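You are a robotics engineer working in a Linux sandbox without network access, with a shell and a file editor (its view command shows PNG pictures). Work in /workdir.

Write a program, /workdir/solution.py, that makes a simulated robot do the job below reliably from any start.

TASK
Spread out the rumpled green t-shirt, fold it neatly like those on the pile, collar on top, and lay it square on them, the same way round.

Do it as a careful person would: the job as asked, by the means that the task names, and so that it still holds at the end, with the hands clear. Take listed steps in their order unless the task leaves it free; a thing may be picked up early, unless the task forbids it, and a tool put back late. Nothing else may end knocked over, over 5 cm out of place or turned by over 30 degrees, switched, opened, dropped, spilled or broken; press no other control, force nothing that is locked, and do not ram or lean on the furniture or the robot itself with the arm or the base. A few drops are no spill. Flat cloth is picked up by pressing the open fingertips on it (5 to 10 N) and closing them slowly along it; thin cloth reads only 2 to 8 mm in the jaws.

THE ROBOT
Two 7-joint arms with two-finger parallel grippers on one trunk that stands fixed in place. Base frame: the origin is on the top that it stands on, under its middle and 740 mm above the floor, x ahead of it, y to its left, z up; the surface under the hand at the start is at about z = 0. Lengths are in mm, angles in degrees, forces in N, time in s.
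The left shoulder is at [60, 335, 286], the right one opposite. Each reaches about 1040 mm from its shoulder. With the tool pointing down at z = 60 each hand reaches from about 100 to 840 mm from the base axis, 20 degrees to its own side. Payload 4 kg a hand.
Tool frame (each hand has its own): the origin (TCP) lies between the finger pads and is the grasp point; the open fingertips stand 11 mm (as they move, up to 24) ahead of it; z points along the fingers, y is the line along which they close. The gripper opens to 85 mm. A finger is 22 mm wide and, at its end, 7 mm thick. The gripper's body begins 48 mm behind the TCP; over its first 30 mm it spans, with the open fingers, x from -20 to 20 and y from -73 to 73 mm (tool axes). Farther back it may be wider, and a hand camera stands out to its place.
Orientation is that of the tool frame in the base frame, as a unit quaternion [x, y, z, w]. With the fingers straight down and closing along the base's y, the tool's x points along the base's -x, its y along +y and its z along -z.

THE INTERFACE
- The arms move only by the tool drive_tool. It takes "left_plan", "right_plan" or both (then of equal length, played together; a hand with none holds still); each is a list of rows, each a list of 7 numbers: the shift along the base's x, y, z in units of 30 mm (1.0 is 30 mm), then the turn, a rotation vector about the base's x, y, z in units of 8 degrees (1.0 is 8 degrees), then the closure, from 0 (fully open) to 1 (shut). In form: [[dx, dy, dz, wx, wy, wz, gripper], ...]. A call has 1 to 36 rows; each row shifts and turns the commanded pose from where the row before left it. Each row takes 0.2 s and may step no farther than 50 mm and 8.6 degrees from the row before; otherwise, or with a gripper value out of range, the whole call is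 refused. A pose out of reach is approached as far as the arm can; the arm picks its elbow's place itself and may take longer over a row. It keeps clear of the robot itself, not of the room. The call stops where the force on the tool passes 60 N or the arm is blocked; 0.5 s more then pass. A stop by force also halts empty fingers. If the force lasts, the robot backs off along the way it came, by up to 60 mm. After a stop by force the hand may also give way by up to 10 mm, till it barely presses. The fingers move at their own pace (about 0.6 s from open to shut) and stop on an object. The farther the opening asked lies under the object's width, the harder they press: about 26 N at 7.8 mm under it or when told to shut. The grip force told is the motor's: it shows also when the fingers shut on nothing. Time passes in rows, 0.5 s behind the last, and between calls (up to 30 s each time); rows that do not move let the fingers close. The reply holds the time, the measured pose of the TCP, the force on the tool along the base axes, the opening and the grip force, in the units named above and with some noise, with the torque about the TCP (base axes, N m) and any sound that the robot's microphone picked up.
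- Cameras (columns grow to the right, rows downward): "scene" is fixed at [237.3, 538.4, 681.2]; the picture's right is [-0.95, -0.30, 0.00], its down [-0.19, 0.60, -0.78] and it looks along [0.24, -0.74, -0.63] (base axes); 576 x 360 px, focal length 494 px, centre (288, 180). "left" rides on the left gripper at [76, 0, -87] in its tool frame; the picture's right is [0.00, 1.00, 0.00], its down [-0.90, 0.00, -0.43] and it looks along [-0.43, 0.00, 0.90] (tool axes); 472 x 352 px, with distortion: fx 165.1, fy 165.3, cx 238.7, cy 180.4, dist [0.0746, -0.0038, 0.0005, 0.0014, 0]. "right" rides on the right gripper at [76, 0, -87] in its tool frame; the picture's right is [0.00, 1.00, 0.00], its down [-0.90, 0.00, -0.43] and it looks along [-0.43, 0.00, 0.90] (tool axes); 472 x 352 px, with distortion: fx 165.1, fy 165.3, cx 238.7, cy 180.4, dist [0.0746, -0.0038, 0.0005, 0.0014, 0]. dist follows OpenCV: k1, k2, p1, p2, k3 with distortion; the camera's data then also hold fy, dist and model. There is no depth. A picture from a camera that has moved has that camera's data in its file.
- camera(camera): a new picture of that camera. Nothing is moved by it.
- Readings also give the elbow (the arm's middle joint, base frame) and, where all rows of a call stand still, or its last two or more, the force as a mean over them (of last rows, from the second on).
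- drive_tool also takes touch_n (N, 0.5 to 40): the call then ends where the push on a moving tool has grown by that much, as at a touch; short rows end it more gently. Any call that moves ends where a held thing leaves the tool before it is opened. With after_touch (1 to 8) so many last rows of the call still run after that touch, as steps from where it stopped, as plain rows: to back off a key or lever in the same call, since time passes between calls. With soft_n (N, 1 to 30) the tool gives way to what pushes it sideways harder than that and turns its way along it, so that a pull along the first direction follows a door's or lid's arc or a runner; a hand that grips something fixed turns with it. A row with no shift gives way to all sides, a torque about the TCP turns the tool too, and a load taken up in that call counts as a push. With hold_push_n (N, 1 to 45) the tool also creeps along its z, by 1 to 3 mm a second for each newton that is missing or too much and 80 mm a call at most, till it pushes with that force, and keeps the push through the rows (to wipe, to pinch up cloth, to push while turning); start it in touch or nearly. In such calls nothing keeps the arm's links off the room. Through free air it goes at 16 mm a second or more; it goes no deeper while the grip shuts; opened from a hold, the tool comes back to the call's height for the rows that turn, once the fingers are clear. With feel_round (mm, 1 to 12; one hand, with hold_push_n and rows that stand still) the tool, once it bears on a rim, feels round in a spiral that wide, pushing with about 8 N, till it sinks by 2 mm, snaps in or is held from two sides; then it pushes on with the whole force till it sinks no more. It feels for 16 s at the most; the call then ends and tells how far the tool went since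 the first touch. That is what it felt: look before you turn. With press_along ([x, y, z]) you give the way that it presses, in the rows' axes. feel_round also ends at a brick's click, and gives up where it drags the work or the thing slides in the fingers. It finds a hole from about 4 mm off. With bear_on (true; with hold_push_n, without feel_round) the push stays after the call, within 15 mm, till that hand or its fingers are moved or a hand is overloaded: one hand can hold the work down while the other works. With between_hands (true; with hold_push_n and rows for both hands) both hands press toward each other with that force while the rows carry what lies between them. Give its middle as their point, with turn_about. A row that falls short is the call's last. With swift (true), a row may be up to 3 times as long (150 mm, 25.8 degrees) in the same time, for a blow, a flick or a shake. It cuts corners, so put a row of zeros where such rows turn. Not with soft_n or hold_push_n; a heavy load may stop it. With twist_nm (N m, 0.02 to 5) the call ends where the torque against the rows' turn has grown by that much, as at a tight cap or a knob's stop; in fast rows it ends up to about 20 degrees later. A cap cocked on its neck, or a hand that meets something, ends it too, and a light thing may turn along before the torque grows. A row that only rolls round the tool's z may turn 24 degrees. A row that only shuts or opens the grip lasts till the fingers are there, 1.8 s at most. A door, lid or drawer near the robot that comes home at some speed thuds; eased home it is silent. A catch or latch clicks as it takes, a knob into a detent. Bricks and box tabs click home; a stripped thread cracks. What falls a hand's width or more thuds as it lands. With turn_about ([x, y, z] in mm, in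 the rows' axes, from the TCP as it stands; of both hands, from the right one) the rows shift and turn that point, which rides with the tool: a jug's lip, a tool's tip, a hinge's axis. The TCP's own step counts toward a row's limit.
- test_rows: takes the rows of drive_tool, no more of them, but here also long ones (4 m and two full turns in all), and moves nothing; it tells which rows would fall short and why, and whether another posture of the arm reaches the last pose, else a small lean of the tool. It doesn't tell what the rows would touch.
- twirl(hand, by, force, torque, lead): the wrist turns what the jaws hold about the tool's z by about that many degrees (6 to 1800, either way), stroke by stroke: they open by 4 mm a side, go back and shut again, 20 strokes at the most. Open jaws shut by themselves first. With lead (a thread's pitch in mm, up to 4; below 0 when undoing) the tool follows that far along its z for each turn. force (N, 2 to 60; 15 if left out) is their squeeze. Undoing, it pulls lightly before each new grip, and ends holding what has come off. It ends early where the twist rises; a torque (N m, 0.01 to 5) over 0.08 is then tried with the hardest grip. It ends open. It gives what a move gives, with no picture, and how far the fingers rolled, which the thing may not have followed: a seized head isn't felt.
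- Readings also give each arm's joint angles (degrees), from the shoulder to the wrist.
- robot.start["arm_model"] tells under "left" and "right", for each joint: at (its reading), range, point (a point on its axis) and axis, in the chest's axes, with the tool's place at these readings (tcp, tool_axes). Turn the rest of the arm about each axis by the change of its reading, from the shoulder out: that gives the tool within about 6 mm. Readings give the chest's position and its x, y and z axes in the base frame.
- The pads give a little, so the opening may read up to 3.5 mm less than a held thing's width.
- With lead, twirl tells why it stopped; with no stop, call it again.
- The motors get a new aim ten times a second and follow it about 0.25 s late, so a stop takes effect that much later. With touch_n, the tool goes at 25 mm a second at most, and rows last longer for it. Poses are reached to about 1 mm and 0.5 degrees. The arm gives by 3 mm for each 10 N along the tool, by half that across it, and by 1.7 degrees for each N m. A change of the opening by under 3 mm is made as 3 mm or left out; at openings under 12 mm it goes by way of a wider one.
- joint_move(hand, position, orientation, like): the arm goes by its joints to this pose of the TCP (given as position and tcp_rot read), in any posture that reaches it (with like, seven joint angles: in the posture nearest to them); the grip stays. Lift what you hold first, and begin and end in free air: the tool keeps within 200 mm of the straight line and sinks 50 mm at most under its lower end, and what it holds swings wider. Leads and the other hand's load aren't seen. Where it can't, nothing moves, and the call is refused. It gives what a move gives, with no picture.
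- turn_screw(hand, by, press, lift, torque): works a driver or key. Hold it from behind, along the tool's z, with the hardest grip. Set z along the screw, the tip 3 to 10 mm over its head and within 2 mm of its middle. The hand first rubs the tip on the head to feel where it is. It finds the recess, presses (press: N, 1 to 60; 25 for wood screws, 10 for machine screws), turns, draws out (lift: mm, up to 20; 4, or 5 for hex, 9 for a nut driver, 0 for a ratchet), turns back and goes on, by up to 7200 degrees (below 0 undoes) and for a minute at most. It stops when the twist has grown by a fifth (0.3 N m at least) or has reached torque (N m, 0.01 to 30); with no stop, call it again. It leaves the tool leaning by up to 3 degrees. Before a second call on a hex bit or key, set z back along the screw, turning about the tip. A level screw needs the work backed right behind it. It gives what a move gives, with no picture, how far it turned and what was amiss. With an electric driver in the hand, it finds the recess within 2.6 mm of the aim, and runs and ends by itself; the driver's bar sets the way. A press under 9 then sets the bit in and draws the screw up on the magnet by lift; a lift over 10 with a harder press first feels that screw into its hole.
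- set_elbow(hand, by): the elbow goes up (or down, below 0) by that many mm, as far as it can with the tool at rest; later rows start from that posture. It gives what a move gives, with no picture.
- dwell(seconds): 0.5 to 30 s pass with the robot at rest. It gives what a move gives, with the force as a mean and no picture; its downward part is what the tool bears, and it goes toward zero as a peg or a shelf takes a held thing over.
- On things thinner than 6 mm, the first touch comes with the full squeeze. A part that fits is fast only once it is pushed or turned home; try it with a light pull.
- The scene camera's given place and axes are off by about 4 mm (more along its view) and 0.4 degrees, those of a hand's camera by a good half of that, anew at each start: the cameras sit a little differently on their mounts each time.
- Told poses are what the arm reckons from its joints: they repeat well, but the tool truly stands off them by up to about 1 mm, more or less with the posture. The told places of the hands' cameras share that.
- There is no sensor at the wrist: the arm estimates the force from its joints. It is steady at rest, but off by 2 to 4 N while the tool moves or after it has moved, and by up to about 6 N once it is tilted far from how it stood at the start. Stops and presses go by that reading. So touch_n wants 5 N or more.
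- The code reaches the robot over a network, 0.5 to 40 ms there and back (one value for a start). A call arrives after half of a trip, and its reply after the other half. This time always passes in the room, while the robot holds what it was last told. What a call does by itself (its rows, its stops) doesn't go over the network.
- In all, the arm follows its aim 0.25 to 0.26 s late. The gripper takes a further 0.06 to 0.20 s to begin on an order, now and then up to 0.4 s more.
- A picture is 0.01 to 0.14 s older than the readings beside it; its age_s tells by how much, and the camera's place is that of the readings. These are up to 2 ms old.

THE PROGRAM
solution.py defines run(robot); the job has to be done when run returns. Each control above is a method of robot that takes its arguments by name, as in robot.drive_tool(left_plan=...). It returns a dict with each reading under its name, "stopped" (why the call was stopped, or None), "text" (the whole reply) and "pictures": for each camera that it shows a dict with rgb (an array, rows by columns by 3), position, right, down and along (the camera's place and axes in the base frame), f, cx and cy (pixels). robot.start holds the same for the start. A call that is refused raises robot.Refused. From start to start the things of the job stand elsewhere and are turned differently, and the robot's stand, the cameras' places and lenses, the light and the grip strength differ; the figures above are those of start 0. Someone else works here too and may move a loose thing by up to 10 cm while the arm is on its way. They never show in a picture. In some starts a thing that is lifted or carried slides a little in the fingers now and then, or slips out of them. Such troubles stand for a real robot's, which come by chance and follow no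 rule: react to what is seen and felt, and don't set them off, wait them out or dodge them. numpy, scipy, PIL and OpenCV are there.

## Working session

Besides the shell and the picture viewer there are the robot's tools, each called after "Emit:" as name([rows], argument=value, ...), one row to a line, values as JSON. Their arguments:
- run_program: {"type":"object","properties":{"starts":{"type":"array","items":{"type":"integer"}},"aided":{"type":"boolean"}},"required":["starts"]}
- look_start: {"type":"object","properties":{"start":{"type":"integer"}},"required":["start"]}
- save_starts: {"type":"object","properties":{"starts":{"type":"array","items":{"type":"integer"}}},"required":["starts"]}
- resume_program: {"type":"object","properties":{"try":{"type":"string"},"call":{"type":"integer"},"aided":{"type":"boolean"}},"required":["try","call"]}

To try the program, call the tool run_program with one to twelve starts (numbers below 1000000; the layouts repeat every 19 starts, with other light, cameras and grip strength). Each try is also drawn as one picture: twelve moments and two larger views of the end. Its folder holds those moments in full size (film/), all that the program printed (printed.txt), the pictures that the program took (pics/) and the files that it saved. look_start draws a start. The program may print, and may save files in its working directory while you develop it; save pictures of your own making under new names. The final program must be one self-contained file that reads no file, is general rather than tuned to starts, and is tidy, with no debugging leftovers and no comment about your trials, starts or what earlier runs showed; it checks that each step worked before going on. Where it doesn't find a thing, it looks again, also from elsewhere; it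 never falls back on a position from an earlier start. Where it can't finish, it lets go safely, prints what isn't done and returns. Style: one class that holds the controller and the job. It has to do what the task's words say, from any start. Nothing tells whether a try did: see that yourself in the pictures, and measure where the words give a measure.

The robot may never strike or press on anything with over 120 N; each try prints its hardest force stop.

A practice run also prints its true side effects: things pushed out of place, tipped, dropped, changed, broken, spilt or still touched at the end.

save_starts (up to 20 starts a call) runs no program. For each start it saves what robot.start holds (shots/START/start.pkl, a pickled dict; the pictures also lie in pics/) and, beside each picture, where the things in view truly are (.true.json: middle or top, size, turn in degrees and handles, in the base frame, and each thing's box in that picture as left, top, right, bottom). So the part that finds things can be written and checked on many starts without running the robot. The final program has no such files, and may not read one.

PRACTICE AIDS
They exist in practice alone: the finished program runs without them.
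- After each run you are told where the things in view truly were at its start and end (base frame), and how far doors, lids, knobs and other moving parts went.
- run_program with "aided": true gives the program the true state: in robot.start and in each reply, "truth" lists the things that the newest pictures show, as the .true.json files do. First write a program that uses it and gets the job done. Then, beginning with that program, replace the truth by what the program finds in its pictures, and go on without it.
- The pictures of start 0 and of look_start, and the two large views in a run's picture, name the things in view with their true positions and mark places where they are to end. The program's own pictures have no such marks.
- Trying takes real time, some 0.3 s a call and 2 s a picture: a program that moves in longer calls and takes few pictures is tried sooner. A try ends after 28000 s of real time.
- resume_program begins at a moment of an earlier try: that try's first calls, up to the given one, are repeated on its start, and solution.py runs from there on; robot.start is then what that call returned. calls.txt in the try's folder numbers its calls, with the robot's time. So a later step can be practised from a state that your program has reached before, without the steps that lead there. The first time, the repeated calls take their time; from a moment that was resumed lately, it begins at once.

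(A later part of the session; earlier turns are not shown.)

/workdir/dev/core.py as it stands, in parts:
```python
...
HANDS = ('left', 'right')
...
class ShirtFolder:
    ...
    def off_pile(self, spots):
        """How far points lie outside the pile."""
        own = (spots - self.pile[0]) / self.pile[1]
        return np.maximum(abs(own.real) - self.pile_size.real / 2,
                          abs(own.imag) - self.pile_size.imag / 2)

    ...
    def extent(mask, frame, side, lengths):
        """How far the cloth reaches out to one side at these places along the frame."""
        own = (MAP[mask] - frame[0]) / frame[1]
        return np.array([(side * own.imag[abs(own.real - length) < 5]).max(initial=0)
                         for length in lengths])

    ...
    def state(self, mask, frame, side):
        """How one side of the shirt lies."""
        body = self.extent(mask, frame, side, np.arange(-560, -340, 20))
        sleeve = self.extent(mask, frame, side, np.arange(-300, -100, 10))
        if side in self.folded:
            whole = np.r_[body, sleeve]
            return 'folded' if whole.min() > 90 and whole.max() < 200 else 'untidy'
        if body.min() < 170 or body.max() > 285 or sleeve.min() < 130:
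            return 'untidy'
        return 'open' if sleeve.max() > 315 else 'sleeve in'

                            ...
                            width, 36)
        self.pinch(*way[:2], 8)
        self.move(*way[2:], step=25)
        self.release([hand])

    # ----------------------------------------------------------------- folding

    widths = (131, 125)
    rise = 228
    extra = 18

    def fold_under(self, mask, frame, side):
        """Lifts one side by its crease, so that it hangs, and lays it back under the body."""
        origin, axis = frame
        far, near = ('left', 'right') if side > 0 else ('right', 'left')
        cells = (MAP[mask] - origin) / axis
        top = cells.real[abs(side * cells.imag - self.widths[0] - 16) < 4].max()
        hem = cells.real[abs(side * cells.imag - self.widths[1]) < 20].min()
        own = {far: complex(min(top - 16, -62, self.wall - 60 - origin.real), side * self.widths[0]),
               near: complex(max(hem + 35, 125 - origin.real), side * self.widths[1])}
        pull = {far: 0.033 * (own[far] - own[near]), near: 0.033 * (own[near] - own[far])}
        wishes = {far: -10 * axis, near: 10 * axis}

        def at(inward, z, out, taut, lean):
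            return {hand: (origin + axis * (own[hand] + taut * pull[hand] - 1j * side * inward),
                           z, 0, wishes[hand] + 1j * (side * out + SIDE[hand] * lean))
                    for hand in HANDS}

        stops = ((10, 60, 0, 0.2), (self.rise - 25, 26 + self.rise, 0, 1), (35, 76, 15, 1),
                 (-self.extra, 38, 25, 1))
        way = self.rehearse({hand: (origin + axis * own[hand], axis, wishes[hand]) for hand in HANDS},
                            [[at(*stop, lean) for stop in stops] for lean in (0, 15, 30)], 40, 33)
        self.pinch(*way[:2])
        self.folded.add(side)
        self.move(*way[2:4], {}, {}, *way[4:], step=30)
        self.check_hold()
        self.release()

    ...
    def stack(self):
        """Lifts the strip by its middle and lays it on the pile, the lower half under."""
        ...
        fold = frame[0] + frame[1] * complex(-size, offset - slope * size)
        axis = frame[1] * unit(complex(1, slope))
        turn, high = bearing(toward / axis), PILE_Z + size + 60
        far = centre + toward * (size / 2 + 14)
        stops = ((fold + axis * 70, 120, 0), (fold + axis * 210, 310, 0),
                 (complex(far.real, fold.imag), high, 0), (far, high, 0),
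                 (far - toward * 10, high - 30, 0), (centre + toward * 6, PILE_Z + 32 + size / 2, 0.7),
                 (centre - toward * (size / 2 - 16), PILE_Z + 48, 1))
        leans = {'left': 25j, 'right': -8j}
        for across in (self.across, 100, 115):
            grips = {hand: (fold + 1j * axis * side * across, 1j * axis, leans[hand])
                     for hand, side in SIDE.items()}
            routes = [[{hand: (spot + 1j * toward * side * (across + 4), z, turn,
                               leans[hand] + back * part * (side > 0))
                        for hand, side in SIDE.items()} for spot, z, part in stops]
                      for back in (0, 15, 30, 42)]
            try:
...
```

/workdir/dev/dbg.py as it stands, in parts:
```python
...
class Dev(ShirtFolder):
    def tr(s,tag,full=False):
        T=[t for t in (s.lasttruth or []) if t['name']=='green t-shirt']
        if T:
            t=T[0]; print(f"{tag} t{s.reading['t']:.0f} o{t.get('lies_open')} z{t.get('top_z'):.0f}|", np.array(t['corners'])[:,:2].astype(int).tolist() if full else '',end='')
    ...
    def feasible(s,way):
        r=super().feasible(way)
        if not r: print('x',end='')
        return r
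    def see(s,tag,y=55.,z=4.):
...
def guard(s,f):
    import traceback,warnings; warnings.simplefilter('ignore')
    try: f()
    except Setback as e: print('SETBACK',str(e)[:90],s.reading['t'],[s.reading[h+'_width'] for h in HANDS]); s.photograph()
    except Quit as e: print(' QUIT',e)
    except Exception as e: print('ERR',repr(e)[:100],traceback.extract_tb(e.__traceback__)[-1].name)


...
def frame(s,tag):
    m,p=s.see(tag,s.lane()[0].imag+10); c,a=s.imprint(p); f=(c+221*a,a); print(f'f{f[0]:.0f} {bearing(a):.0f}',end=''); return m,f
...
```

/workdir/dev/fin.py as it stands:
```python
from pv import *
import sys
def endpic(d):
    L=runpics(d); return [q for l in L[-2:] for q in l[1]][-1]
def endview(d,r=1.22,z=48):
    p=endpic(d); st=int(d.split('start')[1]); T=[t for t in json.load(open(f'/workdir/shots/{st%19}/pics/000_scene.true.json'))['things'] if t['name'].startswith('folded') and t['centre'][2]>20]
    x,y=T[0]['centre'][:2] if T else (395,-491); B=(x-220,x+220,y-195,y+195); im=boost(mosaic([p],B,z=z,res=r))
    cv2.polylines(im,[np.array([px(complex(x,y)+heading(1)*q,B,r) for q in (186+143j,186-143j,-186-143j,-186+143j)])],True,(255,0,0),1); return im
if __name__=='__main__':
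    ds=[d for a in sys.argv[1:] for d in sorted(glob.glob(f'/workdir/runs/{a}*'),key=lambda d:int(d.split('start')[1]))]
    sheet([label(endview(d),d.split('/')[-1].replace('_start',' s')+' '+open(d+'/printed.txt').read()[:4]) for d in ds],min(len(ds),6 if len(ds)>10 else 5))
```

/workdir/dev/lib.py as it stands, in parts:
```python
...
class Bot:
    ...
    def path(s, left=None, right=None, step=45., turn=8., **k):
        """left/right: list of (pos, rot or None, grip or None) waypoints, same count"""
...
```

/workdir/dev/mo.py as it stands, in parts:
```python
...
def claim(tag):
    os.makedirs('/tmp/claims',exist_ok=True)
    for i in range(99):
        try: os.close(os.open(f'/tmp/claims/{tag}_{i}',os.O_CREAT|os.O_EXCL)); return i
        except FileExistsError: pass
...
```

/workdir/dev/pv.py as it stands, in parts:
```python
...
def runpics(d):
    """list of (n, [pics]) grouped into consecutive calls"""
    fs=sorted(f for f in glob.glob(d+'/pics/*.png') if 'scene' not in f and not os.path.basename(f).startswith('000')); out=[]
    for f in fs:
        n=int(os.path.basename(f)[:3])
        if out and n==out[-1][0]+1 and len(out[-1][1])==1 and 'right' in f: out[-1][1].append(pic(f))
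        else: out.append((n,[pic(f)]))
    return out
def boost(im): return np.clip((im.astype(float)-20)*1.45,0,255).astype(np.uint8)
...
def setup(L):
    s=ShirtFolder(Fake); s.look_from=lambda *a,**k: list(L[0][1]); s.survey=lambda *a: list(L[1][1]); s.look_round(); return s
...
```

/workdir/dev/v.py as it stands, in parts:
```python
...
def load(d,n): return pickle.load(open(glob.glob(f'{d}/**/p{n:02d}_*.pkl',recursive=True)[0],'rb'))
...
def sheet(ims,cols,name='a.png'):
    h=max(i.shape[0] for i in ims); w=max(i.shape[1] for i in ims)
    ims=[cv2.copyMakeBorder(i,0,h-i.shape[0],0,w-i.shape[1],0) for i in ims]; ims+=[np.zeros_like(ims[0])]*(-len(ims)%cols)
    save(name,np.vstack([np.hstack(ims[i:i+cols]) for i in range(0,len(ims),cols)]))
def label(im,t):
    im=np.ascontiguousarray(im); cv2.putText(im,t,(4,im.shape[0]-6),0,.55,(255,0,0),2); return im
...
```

View /workdir/dev/a.png

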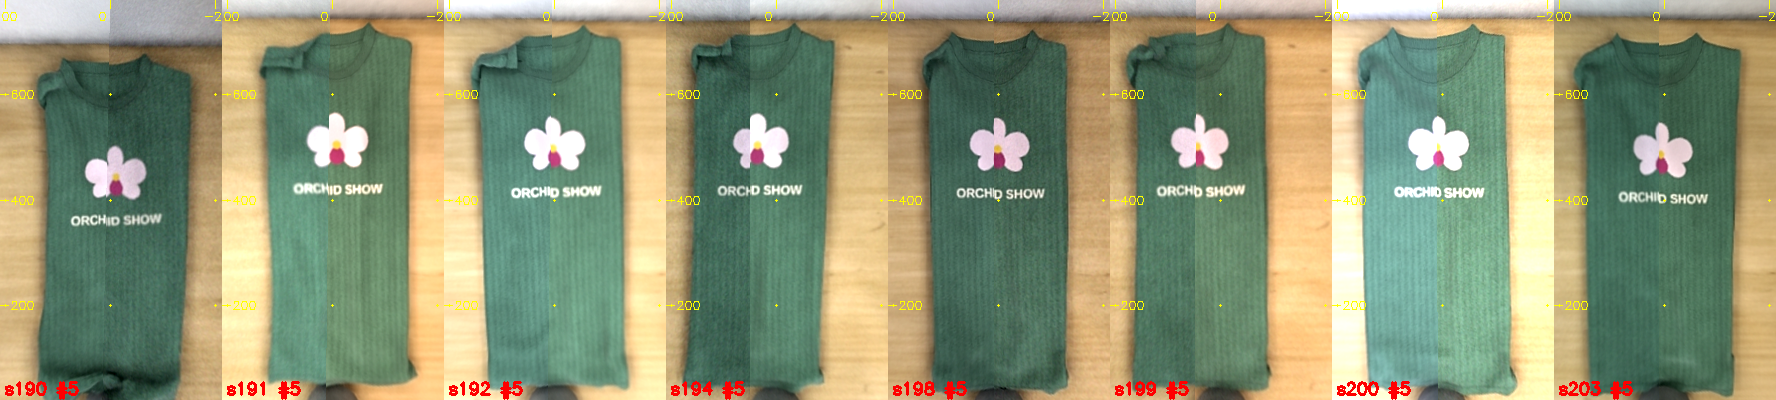

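```bash
cd /workdir/dev && python -c "
from pv import *
ims=[]
for d in sorted(glob.glob('/workdir/runs/036_start*')):
    f=glob.glob(d+'/film/10_*')[0]; im=cv2.imread(f)[...,::-1]; 
    if '206' in d: continue
    h,w=im.shape[:2]; ims.append(label(cv2.resize(boost(im[:int(h*.62),int(w*.3):int(w*.9)]),(460,268),interpolation=cv2.INTER_CUBIC),d[-3:]+f[-8:-4]))
print(h,w); sheet(ims[:8],4)"
```

```text
400 640
```

View /workdir/dev/a.png

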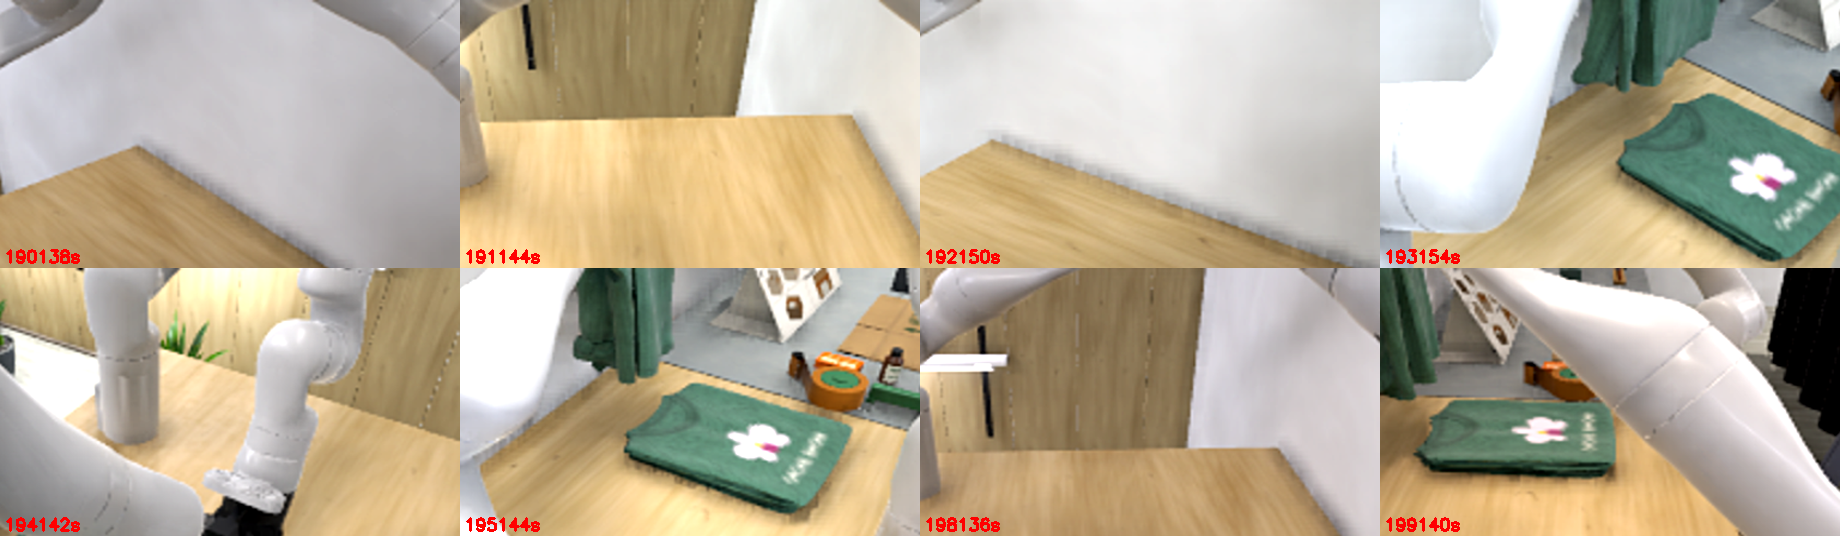

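```bash
cd /workdir/dev && cat > t.py <<'E'
from pv import *
class X(Exception): pass
for st in (190,191,194,208):
    L=runpics(f'/workdir/runs/036_start{st}'); s=setup(L); s.look_from=lambda *a:list(L[6][1]); s.move=lambda *a,**k:None; s.reset_shoulders=lambda:None
    def f(way):
        for h in HANDS: print(st,h[0],int(way[1][h][5]),' '.join(f'{w[h][3]:.0f},{w[h][4]:.0f}' for w in way[1:]))
        raise X
    s.feasible=f
    try: s.stack()
    except X: pass
E
python t.py
```

```text
190 l 88 1,25 -0,25 -0,25 -0,25 -21,57 -21,52 -3,27 14,33
190 r -91 -0,-7 0,-7 0,-7 -5,-8 -10,-3 -5,-3 0,-7 0,-7
191 l 91 -0,25 -1,25 -1,25 -3,25 -29,59 -29,54 -3,32 7,25
191 r -88 0,-7 0,-7 0,-7 -10,-13 -15,2 -10,-0 0,-7 0,-7
194 l 88 1,25 -1,25 -1,25 -1,27 -19,50 -19,45 -1,25 -1,25
194 r -91 -0,-7 0,-7 0,-7 -12,-13 -10,-3 -5,-3 0,-7 0,-12
208 l 87 1,25 -1,25 -1,25 -1,27 -36,64 -29,64 -6,40 9,28
208 r -92 -0,-7 0,-7 0,-7 -10,-10 -18,2 -12,-0 0,-7 0,-7
```

```bash
cd /workdir/dev && python - <<'E'
s=open('core.py').read()
s=s.replace("""        return 'open' if sleeve.max() > 315 else 'sleeve in'""","""        tips = frame[0] + frame[1] * (lengths + 1j * side * sleeve)
        return 'open' if sleeve.max() > 310 or self.off_pile(tips).min() < 25 else 'sleeve in'""")
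s=s.replace("""        sleeve = self.extent(mask, frame, side, np.arange(-300, -100, 10))
""","""        lengths = np.arange(-300, -100, 10)
        sleeve = self.extent(mask, frame, side, lengths)
""")
s=s.replace("    rise = 228\n","    rise = 228\n    inward = 203\n").replace("(self.rise - 25, 26 + self.rise, 0, 1)","(self.inward, 26 + self.rise, 0, 1)")
s=s.replace("leans = {'left': 25j, 'right': -8j}","leans = {'left': 1j * self.slant, 'right': -8j}").replace("    sw = 55\n","    sw = 55\n    slant = 42\n")
open('core.py','w').write(s)
s=open('dbg.py').read()
s=s.replace("        if not r: print('x',end='')\n","")
open('dbg.py','w').write(s)
E
cat > ../solution.py <<'E'
import sys; sys.path.insert(0,'/workdir/dev')
from dbg import *
def run(robot):
    v=claim('m'); s=Dev(robot); print('v',v,end=' ')
    c,z,a=[(141,1,85),(141,1,75),(146,0,75),(146,1,92),(141,2,85),(141,0,66)][v//2]
    s.widths=(c-4,c); s.across=a; s.extra=15; s.slant=[42,30][v%2]
    s.rise,s.inward=[(215,190),(120,135),(150,150)][z]
    def job():
        r=s.job(); s.tr(f' end{int(r)}',True)
    guard(s,job)
E
cp ../solution.py exp_m.py
```

```text
(no output)
```

Emit:
run_program(starts=[209,210,211,215,216,217,219,221,223,224,225,227], aided=true)

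```text
start 209: the program ran to its end; ended at 154 s after 72 calls; force stops 0; side effects: none; picture: runs/037_start209/film.png
truly, at the start (base frame, mm): green t-shirt middle [368.0, 57.0, 9.0], its own corners (two of the hem, then the upper outer ends) [[257.0, -39.0, 10.0], [419.0, -54.0, 38.0], [339.0, -225.0, 1.0], [268.0, 67.0, 7.0]], the middle of its top edge [598.0, 60.0, 2.0], 39% lying open; folded green t-shirt middle [345.0, -491.0, 29.0], turned -89.0 degrees; folded green t-shirt middle [363.0, -498.0, 9.0], turned -91.0 degrees
truly, at the end (base frame, mm): green t-shirt middle [322.0, -500.0, 53.0], its own corners (two of the hem, then the upper outer ends) [[395.0, -437.0, 49.0], [434.0, -574.0, 45.0], [440.0, -554.0, 41.0], [415.0, -460.0, 43.0]], the middle of its top edge [518.0, -460.0, 41.0], 30% lying open; folded green t-shirt middle [345.0, -491.0, 29.0], turned -89.0 degrees
v 1  uu t5 o0.39 z62|  p 6.8 7.6 st276>464  so t45 o0.81 z50| f693+17j 1 p 4.8 oo t67 o0.9 z48| f699+32j 2 p 8.0 7.6 fo t91 o0.73 z36| f682+19j -2 p 7.6 6.4 ff t115 o0.53 z40| f678+23j 1 p 8.0 7.6 end1 t154 o0.3 z84| [[484, -362], [162, -364], [168, -640], [499, -642]]

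start 210: the program ran to its end; ended at 149 s after 70 calls; force stops 0; side effects: none; picture: runs/037_start210/film.png
truly, at the start (base frame, mm): green t-shirt middle [357.0, -19.0, 9.0], its own corners (two of the hem, then the upper outer ends) [[294.0, -151.0, 10.0], [449.0, -99.0, 38.0], [445.0, -288.0, 1.0], [262.0, -50.0, 7.0]], the middle of its top edge [566.0, 78.0, 2.0], 39% lying open; folded green t-shirt middle [395.0, -491.0, 29.0], turned -89.0 degrees
truly, at the end (base frame, mm): green t-shirt middle [373.0, -505.0, 53.0], its own corners (two of the hem, then the upper outer ends) [[486.0, -440.0, 42.0], [489.0, -578.0, 54.0], [480.0, -578.0, 57.0], [440.0, -464.0, 53.0]], the middle of its top edge [556.0, -495.0, 49.0], 30% lying open; folded green t-shirt middle [395.0, -491.0, 29.0], turned -89.0 degrees; folded green t-shirt middle [413.0, -498.0, 9.0], turned -91.0 degrees
v 3  uu t6 o0.39 z62|  p 5.6 4.8 st275>463  so t47 o0.85 z30| f746+14j 0 p 4.8 oo t68 o0.92 z30| f749+21j 1 p 5.2 6.8 fo t93 o0.75 z31| f735+21j -0 p 5.6 6.8 ff t117 o0.58 z32| f731+4j -1 p 6.4 8.0 end1 t149 o0.3 z88| [[530, -381], [222, -350], [218, -652], [544, -639]]

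start 211: the program ran to its end; ended at 155 s after 70 calls; force stops 0; side effects: none; picture: runs/037_start211/film.png
truly, at the start (base frame, mm): green t-shirt middle [388.0, 4.0, 9.0], its own corners (two of the hem, then the upper outer ends) [[342.0, -135.0, 10.0], [489.0, -65.0, 38.0], [507.0, -253.0, 1.0], [298.0, -38.0, 7.0]], the middle of its top edge [585.0, 124.0, 2.0], 39% lying open; folded green t-shirt middle [395.0, -491.0, 29.0], turned -89.0 degrees; folded green t-shirt middle [413.0, -498.0, 9.0], turned -91.0 degrees
truly, at the end (base frame, mm): green t-shirt middle [379.0, -485.0, 52.0], its own corners (two of the hem, then the upper outer ends) [[452.0, -414.0, 51.0], [473.0, -557.0, 58.0], [460.0, -501.0, 47.0], [521.0, -331.0, 8.0]], the middle of its top edge [549.0, -479.0, 46.0], 31% lying open; folded green t-shirt middle [395.0, -491.0, 29.0], turned -89.0 degrees; folded green t-shirt middle [413.0, -498.0, 9.0], turned -91.0 degrees
v 11  uu t5 o0.39 z62|  p 6.5 7.5 st274>466  so t46 o0.84 z30| f736+3j 0 p 5.4 oo t68 o0.91 z31| f741+16j 1 p 7.5 4.1 fo t94 o0.73 z42| f736+34j 1 p 6.1 6.5 ff t121 o0.57 z29| f725+16j 0 p 4.1 6.8 end0 t154 o0.31 z102| [[513, -295], [217, -394], [220, -645], [542, -635]]

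start 215: the program ran to its end; ended at 152 s after 71 calls; force stops 0; side effects: none; picture: runs/037_start215/film.png
truly, at the start (base frame, mm): green t-shirt middle [377.0, 4.0, 9.0], its own corners (two of the hem, then the upper outer ends) [[340.0, -137.0, 10.0], [483.0, -58.0, 38.0], [513.0, -244.0, 1.0], [290.0, -44.0, 7.0]], the middle of its top edge [566.0, 137.0, 2.0], 39% lying open; folded green t-shirt middle [395.0, -491.0, 29.0], turned -89.0 degrees; folded green t-shirt middle [413.0, -498.0, 9.0], turned -91.0 degrees
truly, at the end (base frame, mm): green t-shirt middle [371.0, -494.0, 54.0], its own corners (two of the hem, then the upper outer ends) [[485.0, -392.0, 44.0], [470.0, -591.0, 57.0], [480.0, -561.0, 48.0], [460.0, -426.0, 47.0]], the middle of its top edge [561.0, -473.0, 41.0], 33% lying open
v 6  uu t6 o0.39 z62|  p 4.3 4.8 st277>466  so t48 o0.85 z33| f736+3j -1 p 3.1 oo t70 o0.92 z31| f735+5j -0 p 4.8 5.3 fo t96 o0.74 z36| f721+10j -0 p 4.1 3.1 ff t116 o0.58 z37| f715+2j -0 p 7.9 7.9 end0 t152 o0.33 z86| [[525, -338], [211, -349], [215, -651], [531, -650]]

start 216: the program ran to its end; ended at 154 s after 71 calls; force stops 0; side effects: none; picture: runs/037_start216/film.png
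truly, at the start (base frame, mm): green t-shirt middle [379.0, 38.0, 9.0], its own corners (two of the hem, then the upper outer ends) [[282.0, -72.0, 10.0], [445.0, -65.0, 38.0], [388.0, -245.0, 1.0], [279.0, 34.0, 7.0]], the middle of its top edge [607.0, 72.0, 2.0], 39% lying open; folded green t-shirt middle [395.0, -491.0, 29.0], turned -89.0 degrees; folded green t-shirt middle [413.0, -498.0, 9.0], turned -91.0 degrees
truly, at the end (base frame, mm): green t-shirt middle [370.0, -508.0, 52.0], its own corners (two of the hem, then the upper outer ends) [[471.0, -435.0, 43.0], [483.0, -593.0, 44.0], [483.0, -555.0, 41.0], [458.0, -440.0, 52.0]], the middle of its top edge [565.0, -493.0, 41.0], 31% lying open; folded green t-shirt middle [395.0, -491.0, 29.0], turned -89.0 degrees; folded green t-shirt middle [413.0, -498.0, 9.0], turned -91.0 degrees
v 0  uu t6 o0.39 z62|  p 8.4 8.8 st291>466  so t46 o0.84 z39| f753+25j 1 p 6.4 oo t69 o0.92 z23| f757+53j 2 p 6.8 7.2 fo t95 o0.73 z49| f737+50j 1 p 8.0 7.6 ff t119 o0.55 z49| f730+44j 2 p 4.8 6.0 end0 t154 o0.31 z87| [[512, -366], [216, -361], [219, -643], [520, -672]]

start 217: the program ran to its end; ended at 79 s after 47 calls; force stops 0; side effects: show tee is still touched; picture: runs/037_start217/film.png
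truly, at the start (base frame, mm): green t-shirt middle [356.0, 41.0, 9.0], its own corners (two of the hem, then the upper outer ends) [[294.0, -92.0, 10.0], [449.0, -38.0, 38.0], [446.0, -227.0, 1.0], [261.0, 9.0, 7.0]], the middle of its top edge [564.0, 140.0, 2.0], 39% lying open; folded green t-shirt middle [395.0, -491.0, 29.0], turned -89.0 degrees
truly, at the end (base frame, mm): green t-shirt middle [411.0, -2.0, 7.0], its own corners (two of the hem, then the upper outer ends) [[66.0, 159.0, 2.0], [98.0, -215.0, 2.0], [556.0, -322.0, 1.0], [537.0, 337.0, 13.0]], the middle of its top edge [710.0, 18.0, 10.0], 86% lying open
v 8  uu t5 o0.39 z63|  p 3.6 6.7 st279>462  so t46 o0.85 z28| f734-8j -1 p 2.4 oo t65 o0.9 z27| f734-7j -1 p 6.5 6.7[]
 SB: stopped in row 4 (left hand): the held thing left the tool; the commanded pose is now the  79.2 [0.0, 3.1] QUIT

start 219: the program ran to its end; ended at 159 s after 71 calls; force stops 0; side effects: none; picture: runs/037_start219/film.png
truly, at the start (base frame, mm): green t-shirt middle [402.0, 8.0, 9.0], its own corners (two of the hem, then the upper outer ends) [[371.0, -136.0, 10.0], [510.0, -50.0, 38.0], [548.0, -235.0, 1.0], [317.0, -44.0, 7.0]], the middle of its top edge [585.0, 148.0, 2.0], 39% lying open; folded green t-shirt middle [395.0, -491.0, 29.0], turned -89.0 degrees; folded green t-shirt middle [413.0, -498.0, 9.0], turned -91.0 degrees
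truly, at the end (base frame, mm): green t-shirt middle [374.0, -499.0, 53.0], its own corners (two of the hem, then the upper outer ends) [[492.0, -415.0, 47.0], [486.0, -592.0, 50.0], [488.0, -535.0, 42.0], [438.0, -451.0, 57.0]], the middle of its top edge [538.0, -472.0, 41.0], 31% lying open; folded green t-shirt middle [395.0, -491.0, 29.0], turned -89.0 degrees; folded green t-shirt middle [413.0, -498.0, 9.0], turned -91.0 degrees
v 5  uu t6 o0.39 z62|  p 6.5 6.5 st276>462  so t47 o0.84 z33| f740+10j 1 p 4.3 oo t70 o0.92 z29| f747+21j 1 p 5.8 5.8 fo t96 o0.75 z39| f729+22j -0 p 5.8 6.1 ff t123 o0.58 z37| f723+16j 0 p 7.9 6.5 end0 t159 o0.31 z85| [[521, -366], [213, -355], [225, -652], [542, -655]]

start 221: the program ran to its end; ended at 150 s after 71 calls; force stops 0; side effects: none; picture: runs/037_start221/film.png
truly, at the start (base frame, mm): green t-shirt middle [434.0, 36.0, 9.0], its own corners (two of the hem, then the upper outer ends) [[335.0, -73.0, 10.0], [499.0, -68.0, 38.0], [440.0, -248.0, 1.0], [335.0, 33.0, 7.0]], the middle of its top edge [663.0, 67.0, 2.0], 39% lying open; folded green t-shirt middle [395.0, -491.0, 29.0], turned -89.0 degrees; folded green t-shirt middle [413.0, -498.0, 9.0], turned -91.0 degrees
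truly, at the end (base frame, mm): green t-shirt middle [388.0, -502.0, 53.0], its own corners (two of the hem, then the upper outer ends) [[509.0, -424.0, 50.0], [473.0, -648.0, 40.0], [560.0, -592.0, 40.0], [476.0, -469.0, 66.0]], the middle of its top edge [552.0, -487.0, 50.0], 32% lying open; folded green t-shirt middle [395.0, -491.0, 29.0], turned -89.0 degrees; folded green t-shirt middle [413.0, -498.0, 9.0], turned -91.0 degrees
v 10  uu t5 o0.39 z62|  p 6.4 8.1 st282>462  so t44 o0.84 z39| f740-13j -1 p 2.3 oo t63 o0.91 z39| f740-3j -0 p 5.5 2.9 fo t88 o0.74 z38| f720-16j -3 p 6.1 5.2 ff t114 o0.58 z32| f716-17j -2 p 7.5 3.2 end0 t150 o0.32 z84| [[221, -348], [228, -611], [535, -684], [540, -370]]

start 223: the program ran to its end; ended at 146 s after 71 calls; force stops 0; side effects: none; picture: runs/037_start223/film.png
truly, at the start (base frame, mm): green t-shirt middle [380.0, 16.0, 9.0], its own corners (two of the hem, then the upper outer ends) [[311.0, -113.0, 10.0], [468.0, -68.0, 38.0], [455.0, -257.0, 1.0], [284.0, -11.0, 7.0]], the middle of its top edge [594.0, 102.0, 2.0], 39% lying open; folded green t-shirt middle [395.0, -491.0, 29.0], turned -89.0 degrees; folded green t-shirt middle [413.0, -498.0, 9.0], turned -91.0 degrees
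truly, at the end (base frame, mm): green t-shirt middle [370.0, -487.0, 53.0], its own corners (two of the hem, then the upper outer ends) [[495.0, -385.0, 52.0], [495.0, -579.0, 44.0], [476.0, -528.0, 47.0], [450.0, -394.0, 58.0]], the middle of its top edge [555.0, -465.0, 41.0], 31% lying open; folded green t-shirt middle [395.0, -491.0, 29.0], turned -89.0 degrees; folded green t-shirt middle [413.0, -498.0, 9.0], turned -91.0 degrees
v 9  uu t6 o0.39 z62|  p 6.4 4.4 st269>464  so t47 o0.84 z34| f738-20j -2 p 2.4 oo t63 o0.89 z34| f739-15j -1 p 7.6 6.4 fo t89 o0.75 z40| f732+8j -0 p 6.8 7.2 ff t114 o0.55 z38| f722-7j -0 p 4.4 7.2 end1 t146 o0.31 z89| [[512, -346], [208, -355], [217, -641], [535, -647]]

start 224: the program ran to its end; ended at 159 s after 72 calls; force stops 0; side effects: none; picture: runs/037_start224/film.png
truly, at the start (base frame, mm): green t-shirt middle [364.0, -3.0, 9.0], its own corners (two of the hem, then the upper outer ends) [[315.0, -141.0, 10.0], [463.0, -74.0, 38.0], [478.0, -262.0, 1.0], [273.0, -44.0, 7.0]], the middle of its top edge [563.0, 113.0, 2.0], 39% lying open; folded green t-shirt middle [395.0, -491.0, 29.0], turned -89.0 degrees; folded green t-shirt middle [413.0, -498.0, 9.0], turned -91.0 degrees
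truly, at the end (base frame, mm): green t-shirt middle [371.0, -490.0, 54.0], its own corners (two of the hem, then the upper outer ends) [[508.0, -398.0, 45.0], [484.0, -582.0, 45.0], [455.0, -528.0, 53.0], [437.0, -431.0, 65.0]], the middle of its top edge [550.0, -471.0, 41.0], 31% lying open; folded green t-shirt middle [395.0, -491.0, 29.0], turned -89.0 degrees; folded green t-shirt middle [413.0, -498.0, 9.0], turned -91.0 degrees
v 4  uu t5 o0.39 z62|  p 5.9 6.5 st261>463  so t48 o0.9 z42| f731-10j -1 p 4.3 oo t71 o0.93 z27| f731-3j 0 p 4.3 5.9 fo t97 o0.76 z25| f729+22j 1 p 5.1 5.7 ff t124 o0.58 z26| f723-1j 1 p 8.9 7.3 end1 t159 o0.31 z81| [[536, -351], [214, -336], [216, -639], [525, -654]]

start 225: the program ran to its end; ended at 151 s after 74 calls; force stops 0; side effects: none; picture: runs/037_start225/film.png
truly, at the start (base frame, mm): green t-shirt middle [395.0, 64.0, 9.0], its own corners (two of the hem, then the upper outer ends) [[312.0, -57.0, 10.0], [473.0, -30.0, 38.0], [439.0, -216.0, 1.0], [296.0, 48.0, 7.0]], the middle of its top edge [617.0, 126.0, 2.0], 39% lying open; folded green t-shirt middle [345.0, -441.0, 29.0], turned -89.0 degrees
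truly, at the end (base frame, mm): green t-shirt middle [314.0, -450.0, 56.0], its own corners (two of the hem, then the upper outer ends) [[434.0, -347.0, 41.0], [466.0, -539.0, 49.0], [417.0, -523.0, 53.0], [364.0, -408.0, 66.0]], the middle of its top edge [483.0, -420.0, 42.0], 28% lying open; folded green t-shirt middle [345.0, -441.0, 29.0], turned -89.0 degrees; folded green t-shirt middle [363.0, -448.0, 9.0], turned -91.0 degrees
v 2  uu t6 o0.39 z62|  p 8.4 7.6 st283>464  so t48 o0.78 z40| f693+21j 2 p 3.2 oo t66 o0.88 z40| f698+35j 2 p 7.2 7.6 fo t92 o0.72 z35| f691+51j 3 p 3.6 3.2 ff t114 o0.54 z38| f682+20j 1 p 6.4 5.2 end1 t151 o0.28 z90| [[459, -320], [163, -313], [179, -589], [491, -575]]

start 227: the program ran to its end; ended at 166 s after 72 calls; force stops 0; side effects: none; picture: runs/037_start227/film.png
truly, at the start (base frame, mm): green t-shirt middle [426.0, -6.0, 9.0], its own corners (two of the hem, then the upper outer ends) [[315.0, -102.0, 10.0], [477.0, -117.0, 38.0], [397.0, -288.0, 1.0], [326.0, 4.0, 7.0]], the middle of its top edge [656.0, -3.0, 2.0], 39% lying open; folded green t-shirt middle [395.0, -541.0, 29.0], turned -89.0 degrees; folded green t-shirt middle [413.0, -548.0, 9.0], turned -91.0 degrees
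truly, at the end (base frame, mm): green t-shirt middle [368.0, -543.0, 53.0], its own corners (two of the hem, then the upper outer ends) [[443.0, -440.0, 54.0], [492.0, -665.0, 41.0], [465.0, -618.0, 47.0], [457.0, -488.0, 51.0]], the middle of its top edge [563.0, -543.0, 41.0], 33% lying open; folded green t-shirt middle [395.0, -541.0, 29.0], turned -89.0 degrees
v 7  uu t6 o0.39 z62|  RS9 p 7.2 6.0 st274>465  so t57 o0.86 z38| f739-2j 0 p 5.2 oo t80 o0.9 z27| f754+36j 2 p 4.0 7.6 fo t105 o0.74 z35| f736+40j 0 p 6.8 3.2 ff t130 o0.58 z35| f735+26j 1 p 8.0 8.0 end1 t166 o0.33 z89| [[521, -398], [212, -388], [218, -697], [531, -700]]
```

```bash
cd /workdir/dev && python - <<'E'
s=open('fin.py').read()
s=s.replace("key=lambda d:int(d.split('start')[1]))]\n","key=lambda d:(int(open(d+'/printed.txt').read().split()[1]) if open(d+'/printed.txt').read().startswith('v ') else 0))]\n")
open('fin.py','w').write(s)
E
python fin.py 037
```

```text
(no output)
```

View /workdir/dev/a.png

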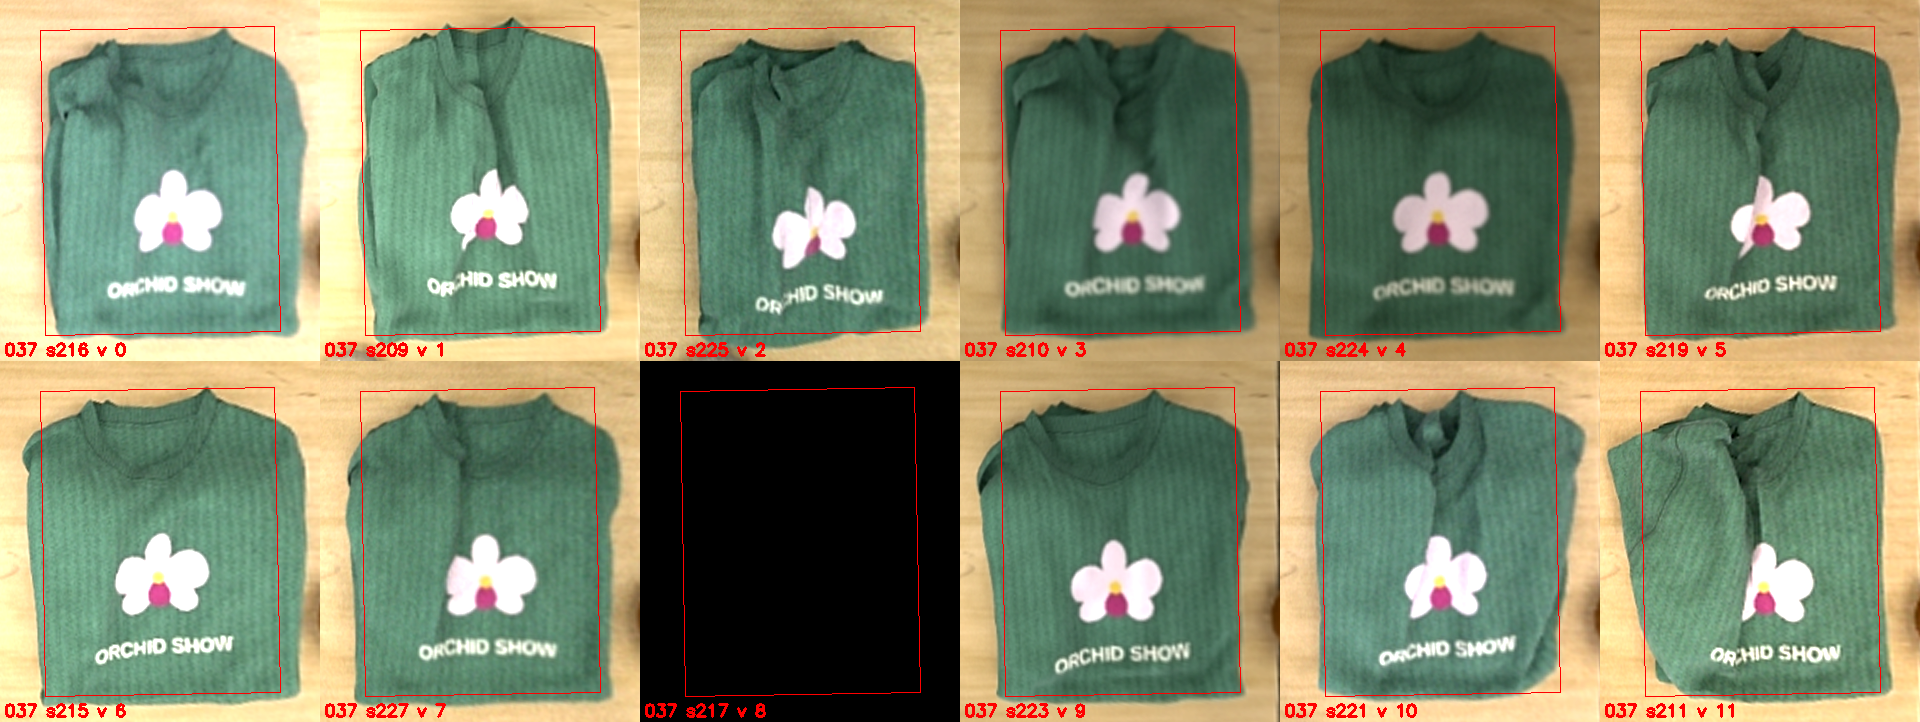

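```bash
cd /workdir/dev
python - <<'E'
import json,numpy as np
for l in range(19):
    j=json.load(open(f'/workdir/shots/{l}/pics/000_scene.json')); print(l,np.round(j['position']).astype(int).tolist(),np.round(j['along'],1).tolist(),int(j['f']),end=' | ')
E
echo; for s in 210 215 216 219 223 224; do grep -n "test_rows" ../runs/037_start$s/calls.txt | tail -1; done
```

```text
0 [237, 538, 681] [0.2, -0.7, -0.6] 494 | 1 [592, 468, 674] [-0.4, -0.6, -0.6] 494 | 2 [-31, 312, 743] [0.6, -0.5, -0.7] 494 | 3 [57, 375, 729] [0.4, -0.6, -0.7] 494 | 4 [-114, 419, 703] [0.6, -0.4, -0.6] 494 | 5 [-12, 325, 735] [0.5, -0.5, -0.6] 494 | 6 [-68, -472, 592] [0.5, 0.7, -0.5] 494 | 7 [-35, 322, 772] [0.6, -0.4, -0.7] 494 | 8 [18, -409, 695] [0.5, 0.6, -0.6] 494 | 9 [194, -479, 589] [0.1, 0.9, -0.5] 494 | 10 [-29, -440, 678] [0.4, 0.7, -0.6] 494 | 11 [520, -396, 594] [-0.4, 0.7, -0.6] 494 | 12 [-79, 372, 662] [0.6, -0.5, -0.6] 494 | 13 [64, -513, 743] [0.3, 0.7, -0.6] 494 | 14 [252, -544, 607] [0.1, 0.8, -0.6] 494 | 15 [356, -645, 612] [-0.1, 0.8, -0.5] 494 | 16 [42, -437, 704] [0.3, 0.7, -0.6] 494 | 17 [105, 577, 518] [0.4, -0.8, -0.5] 494 | 18 [0, -424, 763] [0.5, 0.5, -0.7] 494 | 
60:60 120.0 s test_rows
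61:61 118.4 s test_rows
60:60 122.5 s test_rows
61:61 126.0 s test_rows
61:61 116.3 s test_rows
61:61 126.0 s test_rows
```

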